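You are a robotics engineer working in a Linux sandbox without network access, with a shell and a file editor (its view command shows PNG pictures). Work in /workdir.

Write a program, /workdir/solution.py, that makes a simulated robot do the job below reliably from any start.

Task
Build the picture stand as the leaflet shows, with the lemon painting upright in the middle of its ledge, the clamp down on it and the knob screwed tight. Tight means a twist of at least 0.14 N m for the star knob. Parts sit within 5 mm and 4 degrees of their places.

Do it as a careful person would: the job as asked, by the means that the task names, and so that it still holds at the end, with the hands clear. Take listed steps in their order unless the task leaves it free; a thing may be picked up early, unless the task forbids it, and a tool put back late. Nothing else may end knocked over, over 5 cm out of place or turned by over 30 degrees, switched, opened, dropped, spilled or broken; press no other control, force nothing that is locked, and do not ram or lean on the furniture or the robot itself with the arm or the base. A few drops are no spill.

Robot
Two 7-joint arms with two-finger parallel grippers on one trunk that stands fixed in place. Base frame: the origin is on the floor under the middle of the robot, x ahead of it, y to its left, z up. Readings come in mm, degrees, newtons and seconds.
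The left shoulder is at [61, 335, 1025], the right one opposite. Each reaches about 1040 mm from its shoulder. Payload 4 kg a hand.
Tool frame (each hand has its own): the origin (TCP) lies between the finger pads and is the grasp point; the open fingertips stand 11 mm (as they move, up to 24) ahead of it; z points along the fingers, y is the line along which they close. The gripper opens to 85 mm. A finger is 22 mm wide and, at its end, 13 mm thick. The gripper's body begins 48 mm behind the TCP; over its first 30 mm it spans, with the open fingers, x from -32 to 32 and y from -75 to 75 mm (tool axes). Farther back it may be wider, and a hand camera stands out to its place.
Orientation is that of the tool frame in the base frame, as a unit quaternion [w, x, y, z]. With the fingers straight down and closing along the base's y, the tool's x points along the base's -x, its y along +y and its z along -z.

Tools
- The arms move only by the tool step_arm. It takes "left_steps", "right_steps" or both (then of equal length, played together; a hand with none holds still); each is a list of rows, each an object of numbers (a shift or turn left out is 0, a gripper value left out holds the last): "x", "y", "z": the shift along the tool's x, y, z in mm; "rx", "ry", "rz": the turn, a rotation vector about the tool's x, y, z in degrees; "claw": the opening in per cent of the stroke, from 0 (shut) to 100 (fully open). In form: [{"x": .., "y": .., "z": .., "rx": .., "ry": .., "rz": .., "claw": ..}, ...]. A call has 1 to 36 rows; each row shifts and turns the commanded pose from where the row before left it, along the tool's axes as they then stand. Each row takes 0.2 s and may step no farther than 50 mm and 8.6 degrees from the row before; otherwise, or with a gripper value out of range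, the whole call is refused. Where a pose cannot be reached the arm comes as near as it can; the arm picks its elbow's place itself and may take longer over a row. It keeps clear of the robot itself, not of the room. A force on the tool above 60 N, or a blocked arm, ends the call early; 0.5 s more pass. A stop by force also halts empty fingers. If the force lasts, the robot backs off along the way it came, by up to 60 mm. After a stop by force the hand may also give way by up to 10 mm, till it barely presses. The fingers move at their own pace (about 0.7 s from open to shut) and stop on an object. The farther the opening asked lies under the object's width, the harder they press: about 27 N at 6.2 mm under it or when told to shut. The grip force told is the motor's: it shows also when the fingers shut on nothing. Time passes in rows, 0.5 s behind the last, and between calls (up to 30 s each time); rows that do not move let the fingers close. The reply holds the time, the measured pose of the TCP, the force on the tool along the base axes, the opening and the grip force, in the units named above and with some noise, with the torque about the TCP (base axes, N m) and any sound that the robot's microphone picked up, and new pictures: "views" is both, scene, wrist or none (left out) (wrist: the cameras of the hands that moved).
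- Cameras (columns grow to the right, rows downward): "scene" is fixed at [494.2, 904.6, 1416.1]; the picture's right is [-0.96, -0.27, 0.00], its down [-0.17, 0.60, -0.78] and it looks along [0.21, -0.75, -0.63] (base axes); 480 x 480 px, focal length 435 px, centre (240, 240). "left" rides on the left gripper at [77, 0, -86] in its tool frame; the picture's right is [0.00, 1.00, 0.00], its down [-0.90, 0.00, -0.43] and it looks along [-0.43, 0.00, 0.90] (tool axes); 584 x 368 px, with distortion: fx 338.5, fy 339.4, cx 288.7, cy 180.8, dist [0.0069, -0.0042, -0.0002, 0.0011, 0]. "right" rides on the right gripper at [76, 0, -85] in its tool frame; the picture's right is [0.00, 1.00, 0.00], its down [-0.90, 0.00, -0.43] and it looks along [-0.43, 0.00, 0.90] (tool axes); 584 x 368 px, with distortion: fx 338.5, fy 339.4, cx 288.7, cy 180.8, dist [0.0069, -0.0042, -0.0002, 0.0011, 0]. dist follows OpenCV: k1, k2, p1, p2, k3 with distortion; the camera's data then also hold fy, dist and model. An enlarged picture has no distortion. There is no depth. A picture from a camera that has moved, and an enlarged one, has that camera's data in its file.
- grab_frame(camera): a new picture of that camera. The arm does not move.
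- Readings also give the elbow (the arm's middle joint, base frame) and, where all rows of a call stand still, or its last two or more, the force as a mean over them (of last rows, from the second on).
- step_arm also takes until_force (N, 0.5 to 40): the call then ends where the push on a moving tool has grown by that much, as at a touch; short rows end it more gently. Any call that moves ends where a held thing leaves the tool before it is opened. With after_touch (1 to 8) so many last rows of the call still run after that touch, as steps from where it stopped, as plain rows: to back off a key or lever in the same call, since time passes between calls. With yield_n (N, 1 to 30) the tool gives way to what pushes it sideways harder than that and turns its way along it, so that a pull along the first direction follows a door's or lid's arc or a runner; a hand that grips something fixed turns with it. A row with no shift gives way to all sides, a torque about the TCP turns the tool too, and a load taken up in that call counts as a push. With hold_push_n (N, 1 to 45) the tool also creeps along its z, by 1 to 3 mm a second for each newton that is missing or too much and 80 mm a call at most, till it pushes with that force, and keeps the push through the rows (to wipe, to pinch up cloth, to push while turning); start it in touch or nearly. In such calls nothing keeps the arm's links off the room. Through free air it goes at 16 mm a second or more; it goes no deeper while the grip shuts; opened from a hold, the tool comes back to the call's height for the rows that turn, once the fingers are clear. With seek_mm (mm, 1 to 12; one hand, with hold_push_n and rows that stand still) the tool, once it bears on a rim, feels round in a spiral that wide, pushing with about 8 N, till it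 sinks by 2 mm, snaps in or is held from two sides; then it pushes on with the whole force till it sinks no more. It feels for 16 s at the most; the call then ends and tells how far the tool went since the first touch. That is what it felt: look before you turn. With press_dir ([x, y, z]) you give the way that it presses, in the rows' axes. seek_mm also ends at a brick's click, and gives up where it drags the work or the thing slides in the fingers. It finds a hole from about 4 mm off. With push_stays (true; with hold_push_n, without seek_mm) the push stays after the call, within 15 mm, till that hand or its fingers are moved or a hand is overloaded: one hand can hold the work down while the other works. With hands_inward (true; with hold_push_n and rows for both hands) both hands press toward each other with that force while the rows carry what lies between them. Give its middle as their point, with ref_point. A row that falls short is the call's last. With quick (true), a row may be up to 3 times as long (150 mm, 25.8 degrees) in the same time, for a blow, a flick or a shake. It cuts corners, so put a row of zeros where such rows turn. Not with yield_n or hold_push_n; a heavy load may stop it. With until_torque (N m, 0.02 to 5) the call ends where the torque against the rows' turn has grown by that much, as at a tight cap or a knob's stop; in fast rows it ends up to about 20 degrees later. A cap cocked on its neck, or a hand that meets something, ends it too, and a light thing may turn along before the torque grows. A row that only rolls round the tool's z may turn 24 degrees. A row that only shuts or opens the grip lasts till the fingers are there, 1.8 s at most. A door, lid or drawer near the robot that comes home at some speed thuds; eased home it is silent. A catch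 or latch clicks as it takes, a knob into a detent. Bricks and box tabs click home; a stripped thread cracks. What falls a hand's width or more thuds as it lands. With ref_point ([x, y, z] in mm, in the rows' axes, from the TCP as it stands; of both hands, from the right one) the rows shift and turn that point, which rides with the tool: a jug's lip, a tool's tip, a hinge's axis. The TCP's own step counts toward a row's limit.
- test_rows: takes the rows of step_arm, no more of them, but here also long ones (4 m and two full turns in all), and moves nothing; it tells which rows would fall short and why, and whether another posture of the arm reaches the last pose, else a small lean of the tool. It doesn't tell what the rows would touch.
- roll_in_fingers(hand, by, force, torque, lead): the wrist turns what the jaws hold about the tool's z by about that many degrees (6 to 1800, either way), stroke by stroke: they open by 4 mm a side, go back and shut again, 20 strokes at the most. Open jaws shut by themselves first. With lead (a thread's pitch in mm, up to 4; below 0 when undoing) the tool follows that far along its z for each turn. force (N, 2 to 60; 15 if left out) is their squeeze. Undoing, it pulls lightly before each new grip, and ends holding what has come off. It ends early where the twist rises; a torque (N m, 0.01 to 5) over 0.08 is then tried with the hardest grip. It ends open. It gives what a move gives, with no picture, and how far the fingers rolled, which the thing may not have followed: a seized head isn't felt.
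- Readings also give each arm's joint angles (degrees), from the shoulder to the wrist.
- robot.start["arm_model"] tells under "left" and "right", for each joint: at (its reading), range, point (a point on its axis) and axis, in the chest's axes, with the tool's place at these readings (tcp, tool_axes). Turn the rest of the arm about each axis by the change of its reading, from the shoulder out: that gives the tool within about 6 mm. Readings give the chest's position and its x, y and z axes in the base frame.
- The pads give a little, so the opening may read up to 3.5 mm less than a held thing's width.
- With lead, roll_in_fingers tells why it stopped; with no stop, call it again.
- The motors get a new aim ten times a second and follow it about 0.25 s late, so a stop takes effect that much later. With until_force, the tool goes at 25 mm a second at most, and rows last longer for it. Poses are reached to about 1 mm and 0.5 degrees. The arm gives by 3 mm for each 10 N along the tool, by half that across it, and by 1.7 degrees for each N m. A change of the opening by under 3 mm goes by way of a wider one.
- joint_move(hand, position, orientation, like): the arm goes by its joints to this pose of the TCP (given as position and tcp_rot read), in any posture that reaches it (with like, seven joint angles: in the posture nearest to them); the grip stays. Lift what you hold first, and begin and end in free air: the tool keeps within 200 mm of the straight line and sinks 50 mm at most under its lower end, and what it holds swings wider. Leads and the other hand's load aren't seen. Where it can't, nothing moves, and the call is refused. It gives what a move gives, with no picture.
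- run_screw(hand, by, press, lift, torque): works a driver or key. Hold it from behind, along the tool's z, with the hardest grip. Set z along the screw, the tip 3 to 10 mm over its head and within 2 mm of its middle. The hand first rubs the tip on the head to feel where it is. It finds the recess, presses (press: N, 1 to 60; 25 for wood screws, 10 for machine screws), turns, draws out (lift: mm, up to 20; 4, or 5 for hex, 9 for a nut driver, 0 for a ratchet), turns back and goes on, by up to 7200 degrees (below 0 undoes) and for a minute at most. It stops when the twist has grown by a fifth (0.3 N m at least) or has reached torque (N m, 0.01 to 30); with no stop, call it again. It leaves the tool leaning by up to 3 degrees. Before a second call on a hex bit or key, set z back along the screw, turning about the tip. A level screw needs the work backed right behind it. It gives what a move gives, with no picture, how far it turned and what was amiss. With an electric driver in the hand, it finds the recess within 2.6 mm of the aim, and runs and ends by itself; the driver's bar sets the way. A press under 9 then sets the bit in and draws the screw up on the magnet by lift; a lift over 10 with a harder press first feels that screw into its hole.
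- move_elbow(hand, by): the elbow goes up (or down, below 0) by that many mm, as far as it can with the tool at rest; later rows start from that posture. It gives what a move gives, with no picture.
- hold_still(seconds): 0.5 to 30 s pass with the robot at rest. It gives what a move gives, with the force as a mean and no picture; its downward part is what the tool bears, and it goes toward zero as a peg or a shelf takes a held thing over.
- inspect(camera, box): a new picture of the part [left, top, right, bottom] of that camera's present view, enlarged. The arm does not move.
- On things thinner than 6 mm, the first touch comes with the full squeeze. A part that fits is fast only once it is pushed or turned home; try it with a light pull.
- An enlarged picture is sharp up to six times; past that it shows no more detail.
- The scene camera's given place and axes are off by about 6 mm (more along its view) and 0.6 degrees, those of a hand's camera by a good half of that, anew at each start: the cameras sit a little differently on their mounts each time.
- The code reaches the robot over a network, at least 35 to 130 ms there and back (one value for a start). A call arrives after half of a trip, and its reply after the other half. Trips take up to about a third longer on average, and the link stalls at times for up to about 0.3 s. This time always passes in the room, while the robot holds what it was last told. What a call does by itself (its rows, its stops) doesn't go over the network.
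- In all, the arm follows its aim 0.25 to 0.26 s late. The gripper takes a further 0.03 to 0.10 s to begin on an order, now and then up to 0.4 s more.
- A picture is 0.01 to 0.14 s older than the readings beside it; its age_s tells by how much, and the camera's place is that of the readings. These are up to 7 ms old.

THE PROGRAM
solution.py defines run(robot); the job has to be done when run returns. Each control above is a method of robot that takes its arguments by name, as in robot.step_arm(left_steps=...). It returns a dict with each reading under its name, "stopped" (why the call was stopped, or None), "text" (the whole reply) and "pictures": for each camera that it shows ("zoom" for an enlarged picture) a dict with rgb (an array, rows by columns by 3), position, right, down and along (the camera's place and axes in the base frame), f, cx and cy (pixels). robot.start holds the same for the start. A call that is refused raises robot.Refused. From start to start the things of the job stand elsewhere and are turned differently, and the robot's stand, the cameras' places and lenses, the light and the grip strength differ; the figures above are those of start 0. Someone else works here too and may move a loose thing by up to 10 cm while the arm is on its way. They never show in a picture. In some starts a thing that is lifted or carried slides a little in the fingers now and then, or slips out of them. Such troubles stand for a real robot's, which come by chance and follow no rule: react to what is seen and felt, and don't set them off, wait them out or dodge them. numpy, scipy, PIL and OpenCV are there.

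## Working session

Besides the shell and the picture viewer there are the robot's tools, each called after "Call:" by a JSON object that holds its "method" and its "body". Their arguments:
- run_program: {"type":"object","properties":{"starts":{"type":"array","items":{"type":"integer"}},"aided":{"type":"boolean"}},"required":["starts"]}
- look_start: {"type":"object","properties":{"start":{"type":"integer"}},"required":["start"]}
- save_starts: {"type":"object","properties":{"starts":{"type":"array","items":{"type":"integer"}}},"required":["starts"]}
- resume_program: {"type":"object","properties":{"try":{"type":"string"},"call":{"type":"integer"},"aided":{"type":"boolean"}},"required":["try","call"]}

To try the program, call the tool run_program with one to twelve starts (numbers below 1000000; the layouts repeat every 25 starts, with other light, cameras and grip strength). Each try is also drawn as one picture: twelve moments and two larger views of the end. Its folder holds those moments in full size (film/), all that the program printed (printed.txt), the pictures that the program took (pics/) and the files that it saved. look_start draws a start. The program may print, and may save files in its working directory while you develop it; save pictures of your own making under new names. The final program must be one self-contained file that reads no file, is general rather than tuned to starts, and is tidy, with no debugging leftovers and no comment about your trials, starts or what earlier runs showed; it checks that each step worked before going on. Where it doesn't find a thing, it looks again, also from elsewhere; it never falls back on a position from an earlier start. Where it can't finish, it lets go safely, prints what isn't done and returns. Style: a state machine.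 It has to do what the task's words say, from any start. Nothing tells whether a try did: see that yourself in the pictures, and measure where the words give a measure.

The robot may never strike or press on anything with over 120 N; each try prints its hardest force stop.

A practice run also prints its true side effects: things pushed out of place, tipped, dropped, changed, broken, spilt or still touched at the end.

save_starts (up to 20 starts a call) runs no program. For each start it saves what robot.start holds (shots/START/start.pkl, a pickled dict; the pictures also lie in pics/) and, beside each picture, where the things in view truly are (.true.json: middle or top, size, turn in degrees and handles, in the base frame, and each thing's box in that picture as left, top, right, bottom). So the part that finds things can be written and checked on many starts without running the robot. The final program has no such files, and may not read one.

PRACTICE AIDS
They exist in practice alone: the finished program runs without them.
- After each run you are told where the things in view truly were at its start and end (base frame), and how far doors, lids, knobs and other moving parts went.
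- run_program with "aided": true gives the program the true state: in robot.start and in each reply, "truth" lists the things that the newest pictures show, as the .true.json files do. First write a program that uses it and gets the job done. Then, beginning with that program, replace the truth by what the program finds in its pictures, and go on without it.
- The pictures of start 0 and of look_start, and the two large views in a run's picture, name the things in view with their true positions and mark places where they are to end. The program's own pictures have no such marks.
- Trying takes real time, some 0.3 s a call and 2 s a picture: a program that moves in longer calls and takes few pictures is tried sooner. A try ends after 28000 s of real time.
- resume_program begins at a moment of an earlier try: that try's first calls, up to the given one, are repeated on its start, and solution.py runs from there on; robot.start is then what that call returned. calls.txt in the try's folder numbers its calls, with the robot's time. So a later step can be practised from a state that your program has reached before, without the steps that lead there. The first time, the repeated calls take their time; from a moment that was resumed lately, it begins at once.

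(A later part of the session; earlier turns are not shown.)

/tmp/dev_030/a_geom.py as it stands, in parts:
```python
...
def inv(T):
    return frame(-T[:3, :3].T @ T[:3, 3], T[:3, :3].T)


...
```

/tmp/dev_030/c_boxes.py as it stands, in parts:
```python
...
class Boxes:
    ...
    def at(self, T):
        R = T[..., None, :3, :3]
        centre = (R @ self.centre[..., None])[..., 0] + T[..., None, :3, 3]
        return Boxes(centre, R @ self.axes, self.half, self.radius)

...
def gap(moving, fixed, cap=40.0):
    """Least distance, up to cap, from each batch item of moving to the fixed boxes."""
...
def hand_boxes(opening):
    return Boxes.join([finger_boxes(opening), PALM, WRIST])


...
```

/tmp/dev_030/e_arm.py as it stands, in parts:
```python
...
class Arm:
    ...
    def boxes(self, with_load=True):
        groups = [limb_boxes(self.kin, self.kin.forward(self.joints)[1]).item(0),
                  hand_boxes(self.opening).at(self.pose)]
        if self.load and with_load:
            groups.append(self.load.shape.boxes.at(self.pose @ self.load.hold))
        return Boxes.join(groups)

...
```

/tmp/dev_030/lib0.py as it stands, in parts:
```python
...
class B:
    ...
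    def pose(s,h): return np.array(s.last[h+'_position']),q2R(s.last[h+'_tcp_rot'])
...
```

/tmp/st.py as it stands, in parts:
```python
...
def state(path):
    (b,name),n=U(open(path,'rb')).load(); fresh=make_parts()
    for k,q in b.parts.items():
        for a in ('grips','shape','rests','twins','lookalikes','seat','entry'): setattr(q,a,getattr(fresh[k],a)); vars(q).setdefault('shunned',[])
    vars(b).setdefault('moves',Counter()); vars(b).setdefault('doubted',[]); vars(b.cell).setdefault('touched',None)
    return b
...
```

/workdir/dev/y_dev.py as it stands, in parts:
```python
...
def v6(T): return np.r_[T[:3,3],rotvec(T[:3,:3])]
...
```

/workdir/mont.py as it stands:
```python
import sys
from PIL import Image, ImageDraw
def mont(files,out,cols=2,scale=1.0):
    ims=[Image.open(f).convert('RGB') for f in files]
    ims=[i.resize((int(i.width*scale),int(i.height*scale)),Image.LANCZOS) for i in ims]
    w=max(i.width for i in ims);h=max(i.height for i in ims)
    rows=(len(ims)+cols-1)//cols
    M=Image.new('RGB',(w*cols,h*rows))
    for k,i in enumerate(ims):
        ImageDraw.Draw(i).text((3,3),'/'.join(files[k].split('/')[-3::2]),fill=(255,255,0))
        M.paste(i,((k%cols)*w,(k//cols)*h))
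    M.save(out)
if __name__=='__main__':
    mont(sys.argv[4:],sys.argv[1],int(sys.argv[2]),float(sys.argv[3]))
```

```bash
cd /workdir; sed -n 300,560p dev/l_grasp.py
```

```text
        return plan is not None and plan.cost < limit

    def ways_in(self, part):
        beam = self.parts["base"].pose @ BEAM
        return [(way_in(part, beam, twin), 0.0) for twin in part.twins]

    def ways_down(self, plan, site):
        """Ways to lay the held part down: as planned while there is room, else with the same side up elsewhere."""
        part, place = plan.part, plan.way[-1]
        in_block = part.name == "knob" and place[2, 2] > 0.99
        if not in_block and gap(part.shape.boxes.at(place[None]), self.standing())[0] > 5.0:
            return [(plan.way, 0.0)]
        rests = [rest @ twin for rest in part.rests for twin in part.twins if place[2, :3] @ (rest @ twin)[2, :3] > 0.9]
        return [(way_down(pose), cost) for pose, cost in self.spots(part, site, rests[:1])]

    def fitting(self, part, pose):
        """A plan that takes the part at the pose straight to its seat, or None."""
        plan = self.move(part, pose, self.ways_in(part), along_the_stud if part.name == "knob" else None)
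        if plan:
            plan.purpose = "fit"
        return plan

    def fitting_on(self, part):
        """A plan that takes hold of a part that is stuck on the stand and carries it on to its seat, or None."""
        seat = self.parts["base"].pose @ BEAM @ part.seat
        manners = [(partial(resuming, part.pose, stations(part.pose @ shift(z=10.0), seat)), 0.0)]
        plans = [self.stroke("fit", part, grip.poses, grip.cost, grip.width, grip.width + SLACK, manners, seat)
                 for grip in part.grips]
        return min(filter(None, plans), key=lambda plan: plan.cost, default=None)

    def onward(self, plan, ways):
        """Plans the rest of a move anew for the part as it now sits in the fingers; tells whether it could."""
        arm, grasp = plan.arm, inv(plan.part.hold)
        space, found = Space(arm.kin, self.cell.obstacles(), TRUNK), []
        for way, cost in ways:
            put = Choices(space, grasp[None], plan.width, [(partial(putting, way), cost)], [0], plan.width + SLACK)
            found += [(total, way, track) for total, _, track in put.tracks([0], {0: (0, 0, [arm.joints])}).values()]
        if found:
            plan.grasp, (_, plan.way, plan.put_track) = grasp, min(found, key=lambda f: f[0])
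        return bool(found)

    @contextmanager
    def imagining(self, site, part):
        """The table as it will be when the part's turn comes, with the stand at the site."""
        poses = {name: other.pose for name, other in self.parts.items()}
        self.parts["base"].pose = site
        for name in ORDER[:ORDER.index(part.name)]:
            if not self.parts[name].fitted:
                self.parts[name].pose = site @ BEAM @ self.parts[name].seat
        try:
            yield
        finally:
            for name, pose in poses.items():
                self.parts[name].pose = pose

    def room_at(self, part, poses, things):
        """The room around the part at each pose; none where it would reach over the table's edge."""
        boxes = part.shape.boxes.at(poses)
        nearest = (boxes.centre[..., 0] - (np.abs(boxes.axes[..., 0, :]) * boxes.half).sum(-1)).min(1)
        return np.minimum(gap(boxes, things, 130.0), 3.0 * (nearest - self.room.front))

    def standing(self, *without):
        """The obstacles over the table's top."""
        obstacles = self.cell.obstacles(*without)
        return obstacles.some(obstacles.centre[:, 2] > TABLE_HEIGHT)

    def can_drag(self, painting, angle, goal):
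        rest = self.parts["rest"]
        both = Boxes.join([painting.shape.boxes, rest.shape.boxes.at(inv(IN_REST))])
        both = both.at(np.array(dragged(stood_up(painting.pose), angle, goal, 0.0)))
        return gap(both, self.standing(painting, rest)).min() > 6.0

    def nearer_places(self, painting):
        """Places to slide the painting to in its rest; those that leave the rest in order come first."""
        home, found = stood_up(painting.pose) @ inv(self.cell.drawn), []
        for x, y, yaw in itertools.product((0, -20, -34, -42, -70, -100), (0, 24, -24), range(-52, 53, 13)):
            pose = moved(home @ turn(EZ, yaw), (x, y, 0.0))
            if not close_to(pose, painting.pose, 8.0, 6.0) and self.can_drag(painting, 0.0, pose):
                cost = 0.4 * np.hypot(x, y) + 0.2 * abs(y) + 0.8 * abs(yaw)
                found.append((pose, cost + 150.0 * (not close_to(pose, home, 42.5, 26.5))))
        return sorted(found, key=lambda spot: spot[1])

    def drawing_near(self, painting, site):
        """A plan that slides the painting in its rest to where it can be lifted out upright and fitted."""
        painting.pose = stood_up(painting.pose)
        grip, start, side = painting.grips[0], painting.pose, np.sign(painting.pose[0, 1])
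        costs = np.where((grip.poses[:, 2, 3] > 140.0) & (grip.poses[:, 2, 2] < -0.45), grip.cost, np.inf)
        spots = self.good_spots(painting, site, self.nearer_places(painting))
        while some := sorted(itertools.islice(spots, 5), key=lambda spot: spot[1]):
            for goal, _ in some:
                manners = [(partial(drawing, start, side * angle, goal, side * last), angle + 0.6 * last)
                           for angle in (0, 10, 18, 25, 31, 37) if self.can_drag(painting, side * angle, goal)
                           for last in {0, angle // 2, angle}]
                plan = self.stroke("draw", painting, grip.poses, costs, grip.width, grip.width + 40.0, manners, goal)
                if plan:
                    return plan
        return None

    def pushing_back(self, rest):
        """A plan that pushes the empty rest toward its place with shut fingers, off its middle to turn it."""
        side, back = np.sign(rest.pose[0, 1]), inv(self.cell.drawn)
        yaw = 0.7 * heading(back)
        advance = max(0.7 * side * back[1, 3], 70.0 * abs(np.radians(yaw)))
        touch = np.array([np.clip(5.0 * side * yaw, -48.0, 48.0), -35.0 * side, 0.0])
        ends, pushers = [(x, y, fingertip(0.0)) for x in (-11, 11) for y in (-13, 13)], []
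        for pitch, slant, roll in itertools.product((50, 65, 80), (0, 25, -25, 50, -50), (0, 90, 180, 270)):
            T = turn(EZ, 90.0 * side + slant) @ turn(EY, 90.0 + pitch) @ turn(EZ, roll)
            tips = apply(T, ends)
            foremost = tips[np.argmax(side * tips[:, 1])]
            pushers.append(moved(T, touch - (*foremost[:2], tips[:, 2].min() - 4.0)))
        goal = rest.pose @ shift(y=side * advance) @ turn(EZ, yaw)
        return self.stroke("push", rest, np.array(pushers), np.zeros(len(pushers)), 0.0, 0.0,
                           [(partial(pushing, rest.pose, goal), 0.0)], goal)

    def raking(self, part):
        """A plan that slides the part with the fingertips, which also turns it square to them, or None."""
        middle, things, best = shift(*apply(part.pose, part.shape.middle)), self.standing(part), None
        x, y, _ = min(part.pose[:3, :3].T, key=lambda axis: abs(axis[2]))
        own = np.degrees(np.arctan2(y, x))
        for azimuth in np.r_[own + np.arange(0.0, 360.0, 90.0), np.arange(-60.0, 61.0, 20.0)]:
            away, skew = rot(EZ, azimuth) @ EX, (azimuth - own + 45.0) % 90.0 - 45.0
            if best and best.cost < 100.0 + 3.0 * abs(skew):
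                continue
            square = middle @ turn(EZ, skew) @ inv(middle) @ part.pose
            opening = np.clip(np.ptp(part.shape.boxes.at(square).corners() @ np.cross(away, EZ)) - 40.0, 0.0, 70.0)
            pushers = hooks(part, away, opening)
            for distance in (50.0, 90.0, 130.0) if len(pushers) else ():
                way = [moved(T, -t * distance * away) for t in (0.25, 0.5, 0.75, 1.0) for T in (part.pose, square)]
                room = self.room_at(part, np.array(way), things).min()
                plan = room > 8.0 and self.stroke(
                    "rake", part, pushers, 2.0 * ((part.pose @ pushers)[:, 2, 3] - TABLE_HEIGHT), opening, opening,
                    [(partial(pushing, part.pose, way[-2]), 3.0 * abs(skew) + max(0.0, 30.0 - room))], way[-1])
                if plan:
                    lift = self.lifting(part, way[-1])
                    plan.cost += 2.0 * lift.cost if lift else 500.0 - distance * away[0]
                    best = plan if best is None or plan.cost < best.cost else best
        return best

    def spots(self, part, site, rests):
        """Free places to lay the part down, as (pose, cost), the handiest first."""
        if in_its_rest(part, part.pose):
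            return self.nearer_places(part)
        things = Boxes.join([self.standing(part), self.parts["base"].shape.boxes.at(site).grown(20.0)])
        xy = np.mgrid[self.room.front + 40.0:800.0:30.0, self.room.wall + 120.0:640.0:35.0].reshape(2, -1).T
        block, found = self.parts["block"].pose, []
        for rest, yaw in itertools.product(rests, np.arange(0.0, 180.0 if part.name == "rail" else 360.0, 30.0)):
            if part.name == "knob" and rest[2, 2] > 0.99 and block is not None:
                found.append((block @ IN_BLOCK @ turn(EZ, yaw), 0.0))
                continue
            poses = np.tile(frame((0, 0, self.room.table), rot(EZ, yaw)) @ rest, (len(xy), 1, 1))
            poses[:, :2, 3] += xy
            room = self.room_at(part, poses, things)
            for y, extra in ((site[1, 3] + 300.0, 0.0), (site[1, 3] - 300.0, 0.0), (0.0, 25.0)):
                cost = extra + np.hypot(0.2 * (xy[:, 0] - 610.0), 0.08 * (xy[:, 1] - y))
                cost += np.interp(room, (0.0, 60.0, 130.0), (50.0, 14.0, 0.0))
                cost[(room < 24.0) | (np.abs(xy[:, 1] - y) > (130.0 if extra else 300.0))] = np.inf
                if np.isfinite(cost.min()):
                    found.append((poses[cost.argmin()], cost.min()))
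        return sorted(found, key=lambda spot: spot[1])

    def good_spots(self, part, site, spots):
        """Those of the spots from which the part can be fitted, with the cost of that added."""
        for pose, cost in spots:
            with self.imagining(site, part):
                plan = self.fitting(part, pose)
            if plan:
                yield pose, cost + plan.cost

    def laying(self, part, pose, spots, skew=0.0):
        """A plan that takes the part at the pose to one of the spots, or None."""
        return self.move(part, pose, [(way_down(T), 0.5 * cost) for T, cost in spots], skew=skew) if spots else None

    def swinging(self, part, site):
        """A plan that takes the part with the least skew and lays it down, its usual side up if it can, or None."""
        spots = [(T, cost + 60.0 * (not part.lies_alike(T, part.rests[0])))
                 for T, cost in self.spots(part, site, part.rests)]
        return next(filter(None, (self.laying(part, part.pose, spots, skew) for skew in SKEWS)), None)

    def clearing(self, part, site):
        """A plan that takes away a loose part which keeps the fingers from this one, or None."""
        for other in (self.parts[name] for name in ORDER if name not in (part.name, "painting", "knob")):
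            if not other.fitted and gap(other.shape.boxes.at(other.pose[None]), part.boxes(), 80.0)[0] < 80.0:
                pose, other.pose = other.pose, None
                helps, other.pose = self.can_take(part), pose
                if helps and self.can_take(other):
                    return self.relay(other, site)
        return None

    def relay(self, part, site):
        """A plan that lays the part down where it can be fitted from, or else one move nearer to that."""
        if in_its_rest(part, part.pose):
            return self.drawing_near(part, site)
        if not self.can_take(part):
            return self.swinging(part, site) or self.clearing(part, site) or self.raking(part)
        good = list(self.good_spots(part, site, self.spots(part, site, part.rests[:1])))
        plan, legs = self.laying(part, part.pose, good), []
        for pose, cost in [] if plan else self.spots(part, site, part.rests):
            same_side = part.lies_alike(pose, part.pose)
            near = np.linalg.norm(apply(pose, part.shape.middle) - apply(part.pose, part.shape.middle)) < 60.0
            leg = self.laying(part, part.pose, [(pose, cost)])
            if leg and (any(self.good_spots(part, site, [(pose, cost)])) or self.laying(part, pose, good)):
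                return leg
            if leg and not (same_side and near):
                leg.cost += 100.0 * same_side
                legs.append(leg)
        plan = plan or min(legs, key=lambda leg: leg.cost, default=None)
        return plan or self.swinging(part, site) or self.raking(part)

    def setting_base(self, site):
        """A plan that takes the base to the site, or nearer to the robot if it can't."""
        base = self.parts["base"]
        return self.move(base, base.pose, [(way_down(site), 0.0)]) or self.raking(base)

    def sites(self):
        """Places for the stand, facing the robot, as (pose, cost, parts in the way)."""
        base, ys = self.parts["base"], np.arange(self.room.wall + 440.0, 170.0, 4.0)
        loose = [self.parts[name] for name in ORDER if name != "painting"]
        kept = self.cell.things(base, *loose)
        if abs(wrap(heading(base.pose) + 90.0)) < 15.0 and 590.0 < base.pose[0, 3] < 670.0:
            yield base.pose, 0.0, []
        for x, yaw in SITES:
            poses = np.array([frame((max(x, self.room.front + 90.0), y, self.room.table), rot(EZ, yaw)) for y in ys])
            boxes = base.shape.boxes.at(poses)
            rooms = np.array([gap(boxes, part.boxes(), 35.0) for part in loose])
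            cost = 0.1 * np.abs(ys - 30.0) + np.where(rooms < 7.0, 150.0, 0.05 * (35.0 - rooms) ** 2).sum(0)
            cost += 12.0 * (KNOB_ROOM - gap(boxes, self.parts["knob"].boxes(), KNOB_ROOM).clip(0.0))
            best = np.where(gap(boxes, kept) > 20.0, cost, 1e4).argmin()
            yield poses[best], 60.0 + cost[best], [part for part, room in zip(loose, rooms[:, best]) if room < 7.0]

    def choose_site(self):
        """The best site, and the parts that have to be laid elsewhere before the stand is built there."""
        base, best = self.parts["base"], (np.inf, None, None)
        for site, cost, awkward in self.sites():
            if site is not base.pose and not self.move(base, base.pose, [(way_down(site), 0.0)]):
                cost += 500.0
            for part in (self.parts[name] for name in ORDER):
                if cost >= best[0]:
                    break
                with self.imagining(site, part):
                    plan = part not in awkward and self.fitting(part, part.pose)
                    if not (plan or part in awkward or part.name == "painting" or self.can_take(part, EASY)):
                        awkward.append(part)
                    spots = [] if plan else self.spots(part, site, part.rests[:1])
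                cost += plan.cost if plan else 120.0 + next(self.good_spots(part, site, spots), (None, 2000.0))[1]
                if part in awkward:
                    cost += 500.0 * (part.name == "knob") + 1000.0 * (not self.can_take(part))
            print("site", site[:2, 3].round(), round(heading(site)), round(cost), [p.name for p in awkward])  # DEV
            if cost < best[0]:
                best = cost, site, awkward
        return best[1:]
```

```bash
cd /workdir; cat dev/e_arm.py dev/y_dev.py; cat /tmp/st.py /tmp/sum.sh; cat dev/SCENE_drop.txt dev/SCENE_knob.txt
```

```text
# --------------------------------------------------------------- the robot

CAMERA_MOUNT = frame((76.8, 0.0, -85.3), np.array([[0.0, -0.9026, -0.4305],
                                                   [1.0, 0.0, 0.0],
                                                   [0.0, -0.4305, 0.9026]]) / (1.0, 1.0000086, 1.0000086))
LENS = np.array([338.5, 289.0, 181.0])
PICTURE_SIZE = np.array([584.0, 368.0])


class Trouble(Exception):
    """A step did not go as planned."""


class Refusal(Trouble):
    """The robot refused a call."""


class Moved(Trouble):
    """The thing that the work is done on has to be found anew."""

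    def __init__(self, part):
        super().__init__(part)
        self.part = part

    def __str__(self):
        return f"the {self.part.name} is not where it was"


class BadHold(Trouble):
    """The part has to be taken anew."""


class Arm:
    """One arm: its readings, its commanded pose and its camera."""

    def __init__(self, rig, name):
        self.rig, self.name = rig, name
        start = rig.robot.start
        self.kin = Kinematics(start["arm_model"][name], np.array(start["chest position"]))
        self.mount = CAMERA_MOUNT.copy()
        self.table_colour = None
        self.aim = self.pose
        self.load = None
        self.way_out = []
        self.moving = False

    def reading(self, key):
        return self.rig.readings[f"{self.name}_{key}"]

    @property
    def pose(self):
        w, x, y, z = self.reading("tcp_rot")
        return frame(self.reading("position"), Rotation.from_quat([x, y, z, w]).as_matrix())

    @property
    def joints(self):
        return np.array(self.reading("joint angles"), float)

    @property
    def roll(self):
        """The last joint's angle, counted the way that drives a screw in."""
        return self.joints[6] * self.kin.sign[6] * self.kin.tool[2, 2]

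    @property
    def opening(self):
        return float(self.reading("finger_gap"))

    @property
    def force(self):
        return np.array(self.reading("ft_force"), float)

    def boxes(self, with_load=True):
        groups = [limb_boxes(self.kin, self.kin.forward(self.joints)[1]).item(0),
                  hand_boxes(self.opening).at(self.pose)]
        if self.load and with_load:
            groups.append(self.load.shape.boxes.at(self.pose @ self.load.hold))
        return Boxes.join(groups)

    def step(self, rows, **options):
        """Plays rows; returns why they were cut short, or None."""
        stopped = self.rig.call("step_arm", **{f"{self.name}_steps": rows}, **options)
        self.moving = bool(stopped) or any(set(row) - {"claw"} for row in rows[-2:])
        for row in rows:
            v = [row.get(k, 0.0) for k in ("x", "y", "z", "rx", "ry", "rz")]
            self.aim = self.aim @ frame(v[:3], rot(v[3:]))
        if stopped:
            self.aim = self.pose
        elif "hold_push_n" in options:
            self.take_up(self.aim[:3, :3] @ options.get("press_dir", EZ))
        return stopped

    def take_up(self, direction):
        """Counts further moves, along that direction, from where the tool has got to."""
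        self.aim = moved(self.aim, direction * (direction @ (self.pose - self.aim)[:3, 3]))

    def rows_to(self, goals, pace):
        rows, last = [], self.aim
        for goal in goals:
            distance, angle = difference(last, goal)
            n = int(max(1, np.ceil(distance / pace), np.ceil(angle / min(6.0, 1.0 + pace / 3.0))))
            poses = [between(last, goal, k / n) for k in range(n + 1)]
            for a, b in zip(poses, poses[1:]):
                d = inv(a) @ b
                values = np.r_[d[:3, 3], rotvec(d[:3, :3])]
                rows.append(dict(zip(("x", "y", "z", "rx", "ry", "rz"), map(float, values))))
            last = goal
        return rows

    def line(self, *goals, pace=20.0, rest=0, **options):
        """Straight moves through the goals at pace mm a row, then rest rows at a standstill."""
        rows = self.rows_to(goals, pace) + [{}] * rest
        for i in range(0, len(rows), 36):
            stopped = self.step(rows[i:i + 36], **options)
            if stopped:
                return stopped
        return None

    def settle(self, goal):
        """Moves to the goal in free air, and makes up for a sag that exceeds the joints' coarseness."""
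        for _ in range(3):
            if self.line(goal, rest=2):
                raise Trouble(f"the {self.name} hand met something")
            if close_to(self.pose, goal, 1.6, 0.6):
                break
            self.aim = between(self.aim, self.pose, 0.7)

    def wait(self, seconds=0.5):
        self.rig.call("hold_still", seconds=seconds)

    def steady(self):
        if self.moving:
            self.wait(0.8)
            self.moving = False

    def grip(self, opening):
        self.step([{"claw": float(np.clip(opening / 0.85, 0.0, 100.0))}])

    def swing(self, q, halvings=3):
        """Goes by the joints to the posture q, in shorter legs if refused; tells whether it got there."""
        T = self.kin.forward(q)[0][0]
        x, y, z, w = Rotation.from_matrix(T[:3, :3]).as_quat()
        try:
            stopped = self.rig.call("joint_move", hand=self.name, position=T[:3, 3].tolist(),
                                    orientation=[w, x, y, z], like=q.tolist())
        except Refusal:
            return halvings > 0 and all(self.swing(leg, halvings - 1) for leg in ((self.joints + q) / 2, q))
        self.aim, self.moving = self.pose if stopped else T, True
        if stopped:
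            raise Trouble(f"the {self.name} arm was stopped on its way: {stopped}")
        points = self.kin.forward(np.array([self.joints, q]))[1]
        return np.linalg.norm(points[0] - points[1], axis=1).max() < 90.0 and np.abs(self.joints - q).max() < 90.0


class Rig:
    """The robot and its latest readings."""

    def __init__(self, robot):
        self.robot = robot
        self.readings = dict(robot.start)
        self.arms = {name: Arm(self, name) for name in HANDS}

    def call(self, method, **arguments):
        try:
            reply = getattr(self.robot, method)(**arguments)
        except self.robot.Refused as refusal:
            raise Refusal(f"{method} was refused: {refusal}") from None
        self.readings.update(reply)
        return reply["stopped"]

    def other(self, arm):
        return self.arms["left" if arm.name == "right" else "right"]




import pickle,time,os,copyreg
np.set_printoptions(precision=2,suppress=True,linewidth=190)
class Logged:
    """dev: counts calls and logs them"""
    def __init__(s,robot,n=0): s.r=robot; s.start=robot.start; s.Refused=robot.Refused; s.n=n; s.last=None; s.verbose=False; s.n0=n; s.t0=time.time()
    def __getattr__(s,m):
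        def f(**k):
            if s.n>s.n0+1400 or time.time()-s.t0>3900: raise SystemExit('dev limit')
            try: out=getattr(s.r,m)(**k); s.n+=1
            except s.Refused as e: print(f'   [{s.n} {m}] REFUSED',e); raise
            if 't' in out: s.last=out
            if out.get('stopped') and 'as much as was asked' not in out['stopped']: print(f'   [{s.n} {m}] STOP',out['stopped'])
            for key in out:
                if 'sound' in key or 'heard' in key: print(f'   [{s.n}]',key,out[key])
            if s.verbose: print(out['text'])
            return out
        return f
StandMoved=Trouble
def as_module():
    import sys,types
    m=types.ModuleType(__name__); m.__dict__.update(globals()); sys.modules[__name__]=m
def dump(obj,rig,name):
    as_module()
    r=rig.robot; rig.robot=None; pics=rig.readings.pop('pictures',None)
    pickle.dump((obj,r.n),open(f'{name}_{r.n}.pkl','wb')); rig.robot=r
def draw(pic,items,name):
    im=np.ascontiguousarray(cv2.resize(pic.rgb,None,fx=2,fy=2,interpolation=cv2.INTER_CUBIC))
    for shape,T,hid in items:
        pts=visible_edges(shape,T,pic,Boxes.join([pic.blockers,hid]))[0]
        for u,v in pic.project(apply(T,pts))[0]: cv2.circle(im,(int((u*2+.5)*4),int((v*2+.5)*4)),5,(0,255,0),-1,cv2.LINE_AA,2)
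    cv2.imwrite(name+'.jpg',im[...,::-1])
def v6(T): return np.r_[T[:3,3],rotvec(T[:3,:3])]
DRAW=True
def dev_state(b,state):
    r=b.cell.rig.robot; p=b.plan
    print(f'[{r.n}] t={b.cell.rig.readings["t"]:.0f} cpu={time.process_time():.0f} {state.__name__}',*( [p.part.name,p.arm.name,f'cost {p.cost:.0f} w {p.width:.0f} grasp',p.grasp[:3,3].round(),p.grasp[:3,2].round(1),'fits' if p.fits else p.way[-1][:2,3].round()] if state.__name__ in('take','draw_near','rake') else []),flush=True)
    grips={n:q.grips for n,q in b.parts.items()}
    for q in b.parts.values(): q.grips=None
    dump((b,state.__name__),b.cell.rig,'s_'+state.__name__)
    for n,q in b.parts.items(): q.grips=grips[n]
def dev_measure(e,bodies,pictures,arm):
    base=list(bodies)[0]; beam=bodies[base].pose@BEAM; n=e.cell.rig.robot.n
    out=[f'base {bodies[base].support:.2f} {(v6(inv(base.pose)@bodies[base].pose)[[0,1,5]]).round(1)}']
    for p,b in bodies.items():
        if p is base: continue
        if arm and p is arm.load: out.append(f'HELD {p.name} {b.seen:.0f} {b.support:.2f} {b.weakest:.2f} d{v6(inv(arm.pose)@b.pose@inv(p.hold)).round(1)} at{v6(inv(beam@p.seat)@b.pose).round(1)}')
        elif p is list(bodies)[-1-bool(arm)] or b.seen>25 and b.support<0.4: out.append(f'{p.name} {b.seen:.0f} {b.support:.2f} {b.weakest:.2f} {v6(inv(beam@p.seat)@b.pose).round(1)}')
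    print(f'    [{n}]','; '.join(out).replace('  ',' '))
    if DRAW:
        for i,pic in enumerate(pictures):
            draw(pic,[(b.shape,b.pose,Boxes.join([c.shape.boxes.at(c.pose) for c in bodies.values() if c is not b])) for b in bodies.values()],f'm{n}_{i}')
def dev_confirm(e,part,body,pictures):
    n=e.cell.rig.robot.n
    if body.seen: print(f"    [{n}] confirm", part.name, round(body.seen), round(body.support, 2), round(body.weakest, 2), v6(inv(part.pose) @ body.pose).round(1) if part.pose is not None else v6(body.pose))
    if DRAW and not borne_out(body) and body.seen>25:
        for i,pic in enumerate(pictures): draw(pic,[(part.shape,body.pose,e.cell.things(part))],f'c{n}_{part.name.replace(" ","")}_{i}')
def dev_trouble(t):
    if not isinstance(t,Trouble):
        import traceback; print(traceback.format_exc())
def dev_found(e,part,pose,pictures):
    n=e.cell.rig.robot.n
    if part.last_seen is not None or part.upset:
        print(f'    [{n}] found',part.name,apply(pose,part.shape.middle).round(),'up',pose[2,:3].round(2))
        if DRAW:
            for i,pic in enumerate(pictures[:3]): draw(pic,[(part.shape,pose,e.cell.things(part))],f'f{n}_{part.name.replace(" ","")}_{i}')
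def load_state(path,robot=None):
    as_module()
    (b,name),n=pickle.load(open(path,'rb'))
    fresh=make_parts()
    for k,q in b.parts.items():
        for a in ('grips','shape','rests','twins','lookalikes','seat','entry'): setattr(q,a,getattr(fresh[k],a))
    for q in b.parts.values(): vars(q).setdefault('shunned',[])
    vars(b).setdefault('tight',False); vars(b).setdefault('moves',Counter()); vars(b).setdefault('doubted',[]); vars(b.cell).setdefault('touched',None)
    if robot: b.cell.rig.robot=Logged(robot,n)
    return b,name
def run(robot):
    global PATIENCE
    PATIENCE=int(open('/workdir/dev/PATIENCE').read())
    if robot.start['t']>0:
        b,name=load_state(open('/workdir/dev/RESUME').read().strip(),robot); b.troubles=[t for t in b.troubles[-1:] if name=='recover']; b.cell.rig.readings.update(robot.start)
    else: b,name=Builder(Logged(robot)),'survey'
    if os.path.exists('/workdir/dev/SCENE.py'):
        g=dict(globals(),b=b,name=name); exec(open('/workdir/dev/SCENE.py').read(),g); return
    b.work(getattr(b,name))
# load a pickled state offline
exec(open('/workdir/dev/off.py').read()); exec(load_code(*'abcdefghijklmnop')); exec(open('/workdir/dev/y_dev.py').read())
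import pickle
class U(pickle.Unpickler):
    def find_class(s,m,n):
        if n in globals() and not m.startswith(('numpy','scipy','builtins','functools')): return globals()[n]
        return super().find_class(m,n)
def state(path):
    (b,name),n=U(open(path,'rb')).load(); fresh=make_parts()
    for k,q in b.parts.items():
        for a in ('grips','shape','rests','twins','lookalikes','seat','entry'): setattr(q,a,getattr(fresh[k],a)); vars(q).setdefault('shunned',[])
    vars(b).setdefault('moves',Counter()); vars(b).setdefault('doubted',[]); vars(b.cell).setdefault('touched',None)
    return b
from collections import Counter
def desc(grip,gs): return dict(Counter(tuple(int(v) for v in np.round(grip.poses[g][:3,2]*10))+(int(np.sign(np.round(grip.poses[g][2,0],2))),) for g in gs))
def why(b,name):
    c=b.cell; pl=b.planner; p=b.parts[name]
    for arm in c.arms:
        sp=Space(arm.kin,c.obstacles(p),TRUNK)
        for grip in p.grips:
            al=np.arange(len(grip.cost))
            take=Choices(sp,grip.poses,grip.width,takings(p,p.pose),al,grip.width+14); put=Choices(sp,grip.poses,grip.width,[(partial(putting,w),0) for w,_ in pl.ways_in(p)],al,grip.width+14)
            both=np.intersect1d(take.grasp,put.grasp)
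            print(arm.name,grip.width,len(al),'\n take',desc(grip,set(take.grasp)),'\n put',desc(grip,set(put.grasp)),'\n both',desc(grip,both))
            if len(both): print(' tracks put',desc(grip,put.tracks(both)),'take',desc(grip,take.tracks(both)))
#!/bin/bash
# condensed story of tries
for d in "$@"; do echo "== $d"; python3 - "$d" <<'P'
import sys,re
out=[]
for l in open(sys.argv[1]+'/printed.txt'):
    l=l.rstrip()
    m=re.match(r'\[(\d+)\] t=(\d+) cpu=\d+ (\w+)(.*)',l)
    if m:
        if m[3] in('take','draw_near'): out.append(f"\n[{m[1]}]{m[3]} "+' '.join(m[4].split(' cost')[0].split())+(' fit' if 'fits' in l else ' lay'))
        elif m[3] in('put_back','take_again','push_back','finish','give_up','tighten'): out.append(f'[{m[1]}]{m[3]}')
        last=m[2]
    elif l.startswith('    at '): w=re.match(r'    at [a-z ]+ (\S+) (\w+)',l); out.append(w[1]+('!' if w[2]=='True' else ''))
    elif l.startswith('    felt'): out.append('~'+l.split()[2])
    elif l.startswith('    seated'): out.append('seated'+l[l.index('['):])
    elif re.match(r'    (touch|pull|height)',l): out.append(' '.join(l.split()[:3])[:22])
    elif re.match(r'Trouble|Not |No |Cannot|The stand|Traceback',l) or 'heard' in l or 'found' in l and 'REFUSED' not in l: out.append('<'+l.strip()[:95]+'>')
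    elif 'STOP' in l and 'left the tool' not in l and 'torque' not in l: out.append('<'+l.strip()[:110]+'>')
print(' '.join(out),'t',last)
P
done
rng=np.random.default_rng(int(abs(b.cell.rig.robot.start['left_position'][0])*10+abs(b.cell.rig.robot.start['right_position'][1])*10)); H=b.hands; todo={n for n in ('right post','left post','ledge','rail','clamp') if rng.random()<0.55}|({'mast'} if rng.random()<0.25 else set())
print('WILL DROP',todo)
bring=H.bring
def bring_and_drop(plan):
    arm,p=plan.arm,plan.part
    if not (plan.fits and p.name in todo): return bring(plan)
    todo.remove(p.name); H.make_way(arm,plan.put_track); way=b.cell.way_to(arm,plan.put_track[0])
    if not way: return bring(plan)
    qs=np.concatenate([np.linspace(a,c,12)[1:] for a,c in zip([arm.joints]+way,way)]); mids=apply(arm.kin.forward(qs)[0]@p.hold,p.shape.middle) if False else (arm.kin.forward(qs)[0]@p.hold@np.r_[p.shape.middle,1])[:,:3]
    d=np.linalg.norm((mids-b.parts['base'].pose[:3,3])[:,:2],axis=1); k=int(np.argmin(np.abs(d-rng.uniform(60,170))))
    for leg in way[:k//11]+[qs[k]]: arm.swing(leg)
    print('DROP',p.name,mids[k].round()); arm.grip(plan.width+8); arm.wait(1.0); arm.grip(0.0); raise Trouble('test drop')
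Hands.bring=staticmethod(bring_and_drop)
b.work(getattr(b,name))
P=b.parts; pl=b.planner; H=b.hands; odd=int(b.cell.rig.robot.start['left_position'][0]*10)%2
def until(state,*stops):
    while state and state.__name__ not in stops:
        dev_state(b,state)
        try: state=state()
        except Exception as t:
            print('Trouble:',t); dev_trouble(t); b.troubles.append(t); state=b.recover if len(b.troubles)<8 else None
    return state
def drop(plan,height):
    arm=plan.arm; path=H.grasp(plan); arm.line(raised(arm.pose,height),pace=4.0)
    p=plan.part; p.pose,arm.load=arm.pose@p.hold,None; b.cell.lose(p,upset=True); arm.grip(plan.width+6); arm.wait(1.0); arm.line(arm.pose@shift(z=-60))
until(b.survey,'choose_site'); b.site=frame((630,60,740),rot(EZ,-90))
k=P['knob']; b.plan=pl.move(k,k.pose,[(way_down(k.pose),0)],along_the_stud); drop(b.plan,36); until(b.search,'choose_move')
for i in range(4):
    if k.pose is None or over_the_block(k,k.pose,P['block']): break
    with pl.imagining(P['base'].pose,P['mast']):
        good=pl.spots(k,b.site,k.layings[:1]); q=pl.move(k,k.pose,[(way_down(T),0) for T,c in good]) or pl.relay(k,b.site)
    if not q: print('no relay'); break
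    b.plan=q; until(b.take,'choose_move')
print('knob',None if k.pose is None else v6(k.pose))
if k.pose is not None and over_the_block(k,k.pose,P['block']):
    k.pose=P['block'].pose=None; k.upset=False; k.last_seen=None
    b.eyes.find(b.cell.survey(b.cell.rig.arms['right'])); print('refound',None if k.pose is None else v6(k.pose),P['block'].pose is not None)
p=P['painting']
for i in range(3):
    with pl.imagining(b.site,p):
        q=pl.fitting(p,p.pose) or pl.relay(p,b.site)
    b.plan=q
    if q.purpose=='fit': break
    until(b.draw_near,'choose_move')
drop(q,36); dev_state(b,b.search)
pics=b.eyes.look_about(p.last_seen); pickle.dump([x.rgb for x in pics],open('fall.pkl','wb'))
until(b.search,'choose_move'); dev_state(b,b.choose_move)
print('painting',None if p.pose is None else p.pose.round(2))
```

```bash
cd /workdir; ls runs/032_start86 | head -50; grep -n "" runs/032_start86/printed.txt | sed -n '/clamp/,$p' | tail -n +1 | cut -c1-260 | awk '/== take/ {c++} {print}' | sed -n 1,5p; grep -n "fingers caught" runs/032_start86/printed.txt
```

```text
c38_mast_0.jpg
c469_block_0.jpg
c469_block_1.jpg
c469_block_2.jpg
calls.txt
f500_base_0.jpg
f500_base_1.jpg
f500_base_2.jpg
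f50_mast_0.jpg
f50_mast_1.jpg
f50_mast_2.jpg
f532_base_0.jpg
f532_base_1.jpg
f532_base_2.jpg
f539_block_0.jpg
f539_block_1.jpg
f666_base_0.jpg
f666_base_1.jpg
f666_base_2.jpg
f701_base_0.jpg
f701_base_1.jpg
f701_base_2.jpg
f718_base_0.jpg
f718_base_1.jpg
f718_base_2.jpg
f735_base_0.jpg
f735_base_1.jpg
f735_base_2.jpg
f752_base_0.jpg
f752_base_1.jpg
f752_base_2.jpg
f770_base_0.jpg
f770_base_1.jpg
f770_base_2.jpg
f787_base_0.jpg
f787_base_1.jpg
f787_base_2.jpg
film
film.png
m113_0.jpg
m122_0.jpg
m122_1.jpg
m122_2.jpg
m131_0.jpg
m131_1.jpg
m131_2.jpg
m131_3.jpg
m131_4.jpg
m140_0.jpg
m140_1.jpg
10:    clamp [0.67, 0.35, 0.38]
11:    knob [0.75, 0.46]
12:    block [0.75]
13:[33] t=76 cpu=47 search
14:[33] t=76 cpu=47 choose_site
166:Trouble: the fingers caught on something when leaving the clamp
```

```bash
cd /workdir; sed -n 145,185p runs/032_start86/printed.txt | cut -c1-330; sed -n 410,440p runs/032_start86/calls.txt | cut -c1-260; ls runs/032_start86/pics | tail -5; ls runs/032_start86/*42[0-9]*.jpg runs/032_start86/*43[0-9]*
```

```text
    [378] base 0.87 [ 0.1 -0.1 0. ]; rail 268 0.76 0.73 [ 0.6 2.3 0.1 -0.4 -0.  0.1]; HELD painting 970 0.92 0.88 d[ 0.1 -0. -0.  0.1 -0. -0. ] at[ 0.8 -3. 30.8 0. -0.2 -0.3]
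    at painting 3.3 False [-0.7  0.4 -0.4]
    at painting 0.2 True [ 0.7 -0.1  0.3]
    [385] base 0.89 [ 0. -0.1 -0.1]; rail 295 0.80 0.62 [ 0.4 2.3 -0.2 -0.5 0.1 -0. ]; HELD painting 705 0.90 0.79 d[ 0. -0.  0.3 0.1 -0.  0. ] at[ 0.3 1. -0.  0.2 0. -0.2]
    [391] base 0.74 [0.1 0.2 0. ]; painting 1167 0.80 0.61 [ 0.8 -1.4 0.1 -2.2 -0. -0.2]
    seated painting [1.7 2.2]
[391] t=749 cpu=215 choose_move
[391] t=749 cpu=215 take clamp right cost 89 w 50 grasp [  0. -26.  16.] [0.  1.  0.3] fits
    [395] confirm clamp 447 0.58 0.58 [ 1.1  0.   0.2 -0.  -1.3 -0. ]
    [397] confirm clamp 418 0.64 0.64 [ 0.   0.   0.2 -0.  -0.2 -0. ]
    [399] confirm clamp 342 0.79 0.77 [-0.3  0.  -0.1  0.   0.5 -0. ]
[402] t=766 cpu=216 carry
    [406] base 0.77 [ 0.1 -0.7 -0.3]; painting 487 0.85 0.84 [ 1.2 1.3 -0.1 -1.3 0. -0.1]
   [406 joint_move] REFUSED it found no way there; nothing moved
[413] t=792 cpu=218 insert
    [417] base 0.77 [-0.4 0.6 0. ]; painting 517 0.84 0.80 [ 1.3 1.3 0. -1.3 -0. -0. ]; HELD clamp 880 0.69 0.62 d[-0.5 -0.1 0.8 0.1 0.1 -0. ] at[ 0.5  1. 121.6 -0.3  0.2 -0. ]
    [421] base 0.76 [-0. -0.1 -0. ]; painting 578 0.85 0.84 [ 1.3 1.3 -0. -1.3 -0.  0. ]; HELD clamp 872 0.72 0.71 d[ 0. -0.1 -0.  0.1 -0.3 0. ] at[ 0.2 4.3 97.3 -0.8 0. -0.1]
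    at clamp 68.5 False [-0.4  0.2 -0.2]
    at clamp 3.2 False [-0.9  0.3 -0.1]
    at clamp 0.4 False [-0.6  0.1  4.6]
    [429] base 0.75 [-0. -0.1 0. ]; right post 63 0.37 0.37 [-0. -0.3 0. -0.9 -0. -0. ]; painting 476 0.88 0.87 [ 1.1 1.1 -0.2 -1.3 0. -0.1]; HELD clamp 953 0.62 0.58 d[ 0.5 -0.1 -0.3 0.2 0.1 -0. ] at[ 1.  3.4 -0.1 -0.9 0.1 -0.3]
Trouble: the fingers caught on something when leaving the clamp
[431] t=821 cpu=223 recover
[433] t=825 cpu=223 search
[433] t=825 cpu=223 choose_move
[433] t=825 cpu=224 take clamp right cost 7 w 50 grasp [ 0. -5. 32.] [ 0.   0.7 -0.7] fits
    [439] confirm clamp 379 0.77 0.71 [-0.6  0.1  0.  -0.  -0.1  0.6]
    [441] confirm clamp 382 0.76 0.7 [ 0.3  0.   0.   0.   0.1 -0.2]
    [443] confirm clamp 334 0.75 0.72 [-0.3 -0.1 -0.  -0.  -0.   0. ]
[446] t=855 cpu=225 carry
    [449] base 0.91 [-0.4 -0.6 0.3]; mast 298 0.18 0.09 [-0. -0.4 0. -1.6 0.1 -0.1]; rail 350 0.29 0.27 [ 0.4 2.1 0.2 -0.2 0.  0.5]; painting 369 0.21 0.14 [-2.2 -1.1 -0. -1.8 -0.  0.5]
[451] t=865 cpu=227 insert
    [455] base 0.13 [-2.9 3. -1.7]; mast 559 0.16 0.09 [-0. -0.1 0. -0.5 0.2 -0. ]; rail 304 0.29 0.08 [ 0.  3. -0.1 -0.5 -0.  0. ]; painting 355 0.37 0.27 [-2.3 -1.5 -0. -1.1 -0.1 -0.6]; HELD clamp 888 0.71 0.70 d[-0.5 -0.  0.7 -0.  3.5 0.2] at[ 2.9 -4.5 118.9 -4.  -0.2  0.8]
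Trouble: the base is not where it was
[455] t=866 cpu=228 recover
[456] t=869 cpu=228 search
    [469] confirm knob 252 0.55 0.52 [ 0.2 -0.1 -0.  -0.  -0.   1.5]
    [469] confirm block 176 0.25 0.12 [ 0.2 -3.7  0.  -0.  -0.  -4.8]
    base [0.29, 0.26]
    block []
   [470] heard thud
410 785.9 s joint_move
411 787.7 s joint_move
412 789.6 s joint_move
413 791.6 s joint_move
414 793.0 s hold_still
415 793.0 s grab_frame
416 793.1 s grab_frame
417 793.2 s inspect
418 795.7 s step_arm
419 795.8 s grab_frame
420 795.9 s grab_frame
421 796.0 s inspect
422 798.4 s step_arm
423 804.3 s step_arm
424 811.9 s step_arm
425 814.5 s step_arm
426 815.9 s hold_still
427 815.9 s grab_frame
428 816.0 s grab_frame
429 816.1 s inspect
430 818.6 s step_arm
431 820.8 s step_arm
432 822.3 s hold_still
433 825.1 s step_arm
434 831.0 s joint_move
435 834.4 s joint_move
436 839.1 s joint_move
437 842.3 s joint_move
438 843.1 s step_arm
439 843.2 s grab_frame
440 846.0 s step_arm
840_left.png
845_left.json
845_left.png
849_left.json
849_left.png
runs/032_start86/m421_0.jpg
runs/032_start86/m421_1.jpg
runs/032_start86/m421_2.jpg
runs/032_start86/m429_0.jpg
runs/032_start86/m429_1.jpg
runs/032_start86/m429_2.jpg
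runs/032_start86/s_choose_move_433.pkl
runs/032_start86/s_recover_431.pkl
runs/032_start86/s_search_433.pkl
runs/032_start86/s_take_433.pkl
```

```bash
cd /workdir; export OPENBLAS_NUM_THREADS=1; cat > /tmp/t50.py <<'E'
exec(open('/tmp/st.py').read())
b=state('runs/032_start86/s_recover_431.pkl')
r=b.cell.rig.readings
print(r['text'])
arm=b.plan.arm; p=b.plan.part
print(v6(inv(p.pose)@arm.pose), v6(b.plan.grasp), (inv(p.pose)@arm.pose)[:3,:3].round(2))
for n,q in b.parts.items():
    if q.pose is not None: print(n, gap(hand_boxes(arm.opening).at(arm.pose[None]),q.boxes(),50))
E
python3 /tmp/t50.py | cut -c1-400 | head -40; python3 mont.py /tmp/m.png 3 0.5 runs/032_start86/m429_*.jpg
```

```text
t: 820.8
left_position: [674.8, 53.0, 1079.4]
left_tcp_rot: [0.544, 0.835, -0.012, 0.081]
left_ft_force: [0.5, 0.5, -0.3]
left_ft_torque: [0.02, -0.02, -0.04]
left_finger_gap: 42.0
left_gripper_force: 0.1
left_joint angles: [-0.9, 43.6, -0.7, 70.5, -70.5, 74.4, 29.1]
left_elbow: [350.8, 339.7, 1328.4]
right_position: [624.9, -89.8, 972.2]
right_tcp_rot: [0.723, 0.013, 0.691, -0.015]
right_ft_force: [0.5, -0.7, 1.0]
right_ft_torque: [0.03, 0.0, 0.03]
right_finger_gap: 64.2
right_gripper_force: 0.3
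right_joint angles: [43.3, 54.1, -1.6, 122.4, 133.6, 91.2, 3.5]
right_elbow: [311.3, -101.2, 1272.6]
right joints allow a turn about the tool's z of: [210.0, -270.0]
chest position: [-0.2, -0.2, 1024.9]
chest axes: [[1.0, 0.0, 0.0], [0.0, 1.0, 0.0], [0.0, 0.0, 1.0]]
stopped in row 7 (right hand): the force on the tool changed by as much as was asked; the commanded pose now lies on the row's line, as far along as the tool got
[ -1.01 -43.77   8.25 -57.9   57.47  76.01] [  0.   -26.14  16.41 -58.11  58.11  75.73] [[ 0.   -1.   -0.  ]
 [ 0.27 -0.    0.96]
 [-0.96 -0.    0.27]]
base [50]
mast [24]
right post [48]
left post [48]
ledge [50]
rail [23]
painting [0]
clamp [6]
knob [50]
rest [50]
block [50]
```

View /tmp/m.png

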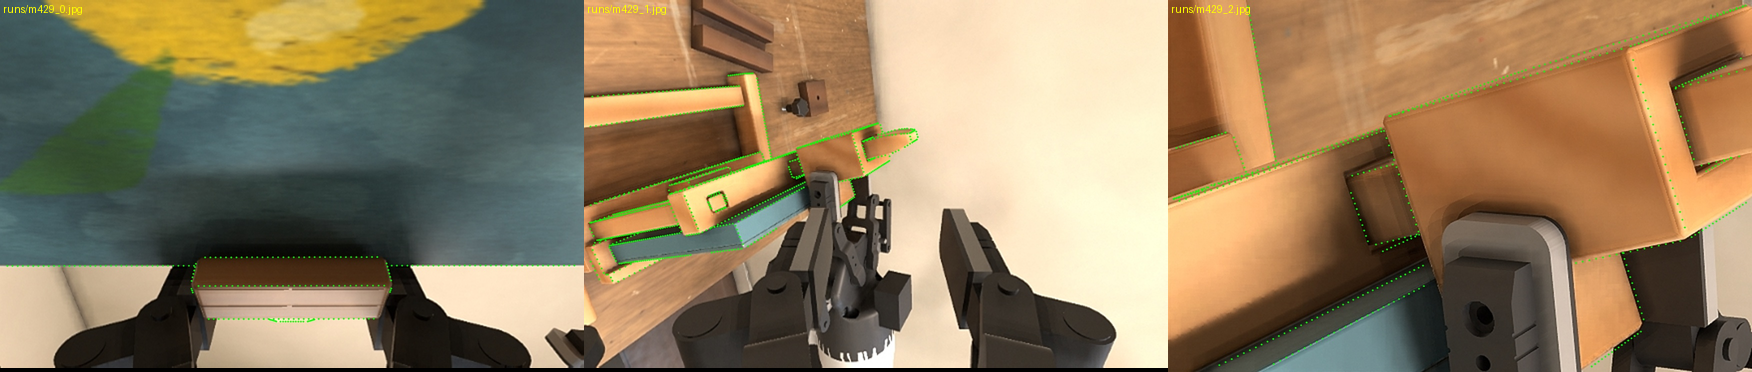

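```bash
cd /workdir; /tmp/sum.sh runs/032_start42 | cut -c1-420; grep -n "" runs/032_start42/printed.txt | awk -F: '$1>0' | sed -n '/take knob/,$p' | head -50 | cut -c1-250; head -16 runs/032_start42/printed.txt | cut -c1-200
```

```text
== runs/032_start42

[32]take base right lay <Trouble: the base did not come up> <[55] found base [684.  -0. 766.] up [0. 0. 1.]> 
[55]take base right lay 
[84]take mast left fit 19.4 4.7 0.8! seated[2.1 1. ] 
[130]take right post left fit 20.3 4.2 0.4! seated[0.8 0.3] 
[178]take left post left fit 25.1! ~16.9 4.0 -0.3 seated[3.8 1.8] 
[227]take ledge left lay 
[261]take ledge left fit 242.7 4.8 -0.1 seated[0.7 0.3] 
[309]take rail left fit 106.4 28.4 26.2 9.7 4.4 0.4 seated[2.6 0.4] 
[362]draw_near painting right lay 
[388]take painting right fit 3.7 -0.1 <Trouble: cannot make out how the painting sits in the fingers> [427]put_back <[445] found painting [ 837. -322.  826.] up [-0.  0.  1.]> 
[445]take painting right fit 2.8 0.5 seated[2.9 1.4] 
[483]take clamp left fit <Trouble: the clamp has slid in the fingers> 68.9 2.9 0.2 seated[2.8 1.5] 
[536]take knob right fit <Trouble: the knob is no longer where it was> <[586] found knob [ 674. -492.  761.] up [ 0. -0. -1.]> 
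[586]take knob right lay 
[615]take knob left lay 
[649]take knob left lay 
[680]take knob left lay 
[715]take knob left lay 
[746]take knob left lay 
[776]take knob left lay 
[806]take knob left lay <No way to go on with the knob> <[853] found knob [615. 300. 761.] up [ 0.  0. -1.]> <No way to go on with the knob> [853]give_up <Not done: fitting the knob, tightening the knob> t 2070
212:[536] t=1130 cpu=340 take knob right cost 30 w 27 grasp [-0. -0. 54.] [ 0.  0. -1.] fits
213:    [539] confirm knob 206 0.7 0.66 [ 0.  -0.2 -0.  -0.  -0.  -0.8]
214:    [541] confirm knob 223 0.03 0.02 [ 0.8 -1.4 -0.   0.  -0.  -0. ]
215:Trouble: the knob is no longer where it was
216:[541] t=1144 cpu=341 recover
217:[543] t=1148 cpu=341 search
218:    [553] confirm base 171 0.81 0.77 [ 0.1 -0.2  0.   0.  -0.  -0.1]
219:    [553] confirm block 681 0.61 0.51 [ 0.7 -0.2  0.   0.  -0.   0.3]
220:    knob [0.23, 0.26, 0.19, 0.15, 0.22]
221:    [586] confirm base 5376 0.68 0.6 [-0.4  0.7 -0.   0.   0.   0. ]
222:    [586] confirm block 1029 0.55 0.46 [ 0.1  0.7  0.  -0.  -0.  -0.1]
223:    knob [0.53, 0.49, 0.44, 0.29, 0.32]
224:    [586] found knob [ 674. -492.  761.] up [ 0. -0. -1.]
225:[586] t=1233 cpu=348 choose_move
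226:[586] t=1233 cpu=401 take knob right cost 135 w 27 grasp [ 0.  0. 14.] [0. 0. 1.] [ 586. -260.]
227:    [589] confirm knob 208 0.59 0.58 [-0.1  0.6  0.  -0.   0.  -1.8]
228:    [591] confirm knob 208 0.69 0.68 [ 0.  -0.5  0.   0.  -0.   0.4]
229:    [593] confirm knob 211 0.56 0.53 [ 0.2 -0.2  0.   0.  -0.   1.2]
230:[597] t=1287 cpu=401 carry
231:[602] t=1297 cpu=403 set_down
232:    [615] confirm knob 419 0.58 0.49 [-1.1  0.1  0.   0.   0.  -0.2]
233:[615] t=1319 cpu=409 search
234:[615] t=1319 cpu=409 choose_move
235:[615] t=1319 cpu=467 take knob left cost 157 w 14 grasp [-0. -9.  1.] [0.  0.5 0.9] [616. 300.]
236:    [620] confirm knob 136 0.58 0.54 [-0.2  0.4 -0.   0.   0.  -0. ]
237:    [622] confirm knob 140 0.68 0.67 [-0.3  0.2 -0.   0.   0.  -0.2]
238:    [624] confirm knob 124 0.59 0.56 [ 0.1  0.   0.  -0.  -0.   0.2]
239:[627] t=1373 cpu=467 carry
240:[636] t=1411 cpu=477 set_down
241:    [649] confirm knob 305 0.49 0.42 [ 0.1  0.   0.   0.  -0.   0.5]
242:[649] t=1428 cpu=478 search
243:[649] t=1428 cpu=478 choose_move
244:[649] t=1428 cpu=531 take knob left cost 162 w 14 grasp [-0. -9.  1.] [0.  0.5 0.9] [ 586. -260.]
245:    [653] confirm knob 217 0.65 0.65 [-0.  -1.   0.   0.  -0.   1.7]
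246:    [655] confirm knob 218 0.57 0.54 [-0.  -0.1  0.   0.  -0.  -1. ]
247:    [657] confirm knob 204 0.61 0.57 [ 0.1 -0.3  0.   0.  -0.   1.6]
248:[661] t=1482 cpu=532 carry
249:[667] t=1502 cpu=535 set_down
250:    [680] confirm knob 413 0.59 0.54 [ 0.   0.4  0.  -0.   0.   0.6]
251:[680] t=1519 cpu=536 search
252:[680] t=1519 cpu=536 choose_move
253:[680] t=1519 cpu=588 take knob left cost 154 w 14 grasp [-0. -9.  1.] [0.  0.5 0.9] [616. 300.]
254:    [685] confirm knob 217 0.54 0.5 [-0.1 -0.4  0.   0.  -0.  -0.3]
255:    [687] confirm knob 217 0.56 0.54 [-0.1  0.2  0.  -0.   0.   0.5]
256:    [689] confirm knob 205 0.58 0.54 [ 0.2 -0.4  0.   0.  -0.  -1.4]
257:[693] t=1570 cpu=588 carry
258:[702] t=1617 cpu=610 set_down
259:    [715] confirm knob 403 0.56 0.56 [ 0.3 -1.6  0.   0.  -0.   3. ]
260:[715] t=1633 cpu=611 search
261:[715] t=1633 cpu=611 choose_move
[0] t=0 cpu=6 survey
table 0.09537116245699294 0.3155804606704788 [ 0.42  2.45 -1.29  0.32 -0.21 -0.09  4.65  1.1  -2.31 -0.06 -0.3  -0.12  0.  ]
    base [0.84]
    painting [0.7, 0.37, 0.32]
    ledge [0.87]
    mast [0.85, 0.77, 0.58]
    rail [0.84]
    right post [0.81, 0.79, 0.61, 0.6, 0.64]
    left post [0.79, 0.61, 0.64]
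    clamp [0.71]
    knob [0.67, 0.59]
    block [0.67]
[32] t=75 cpu=46 search
[32] t=75 cpu=46 choose_site
site [630.  -9.] -90 643 []
site [612.  -5.] -90 656 []
```

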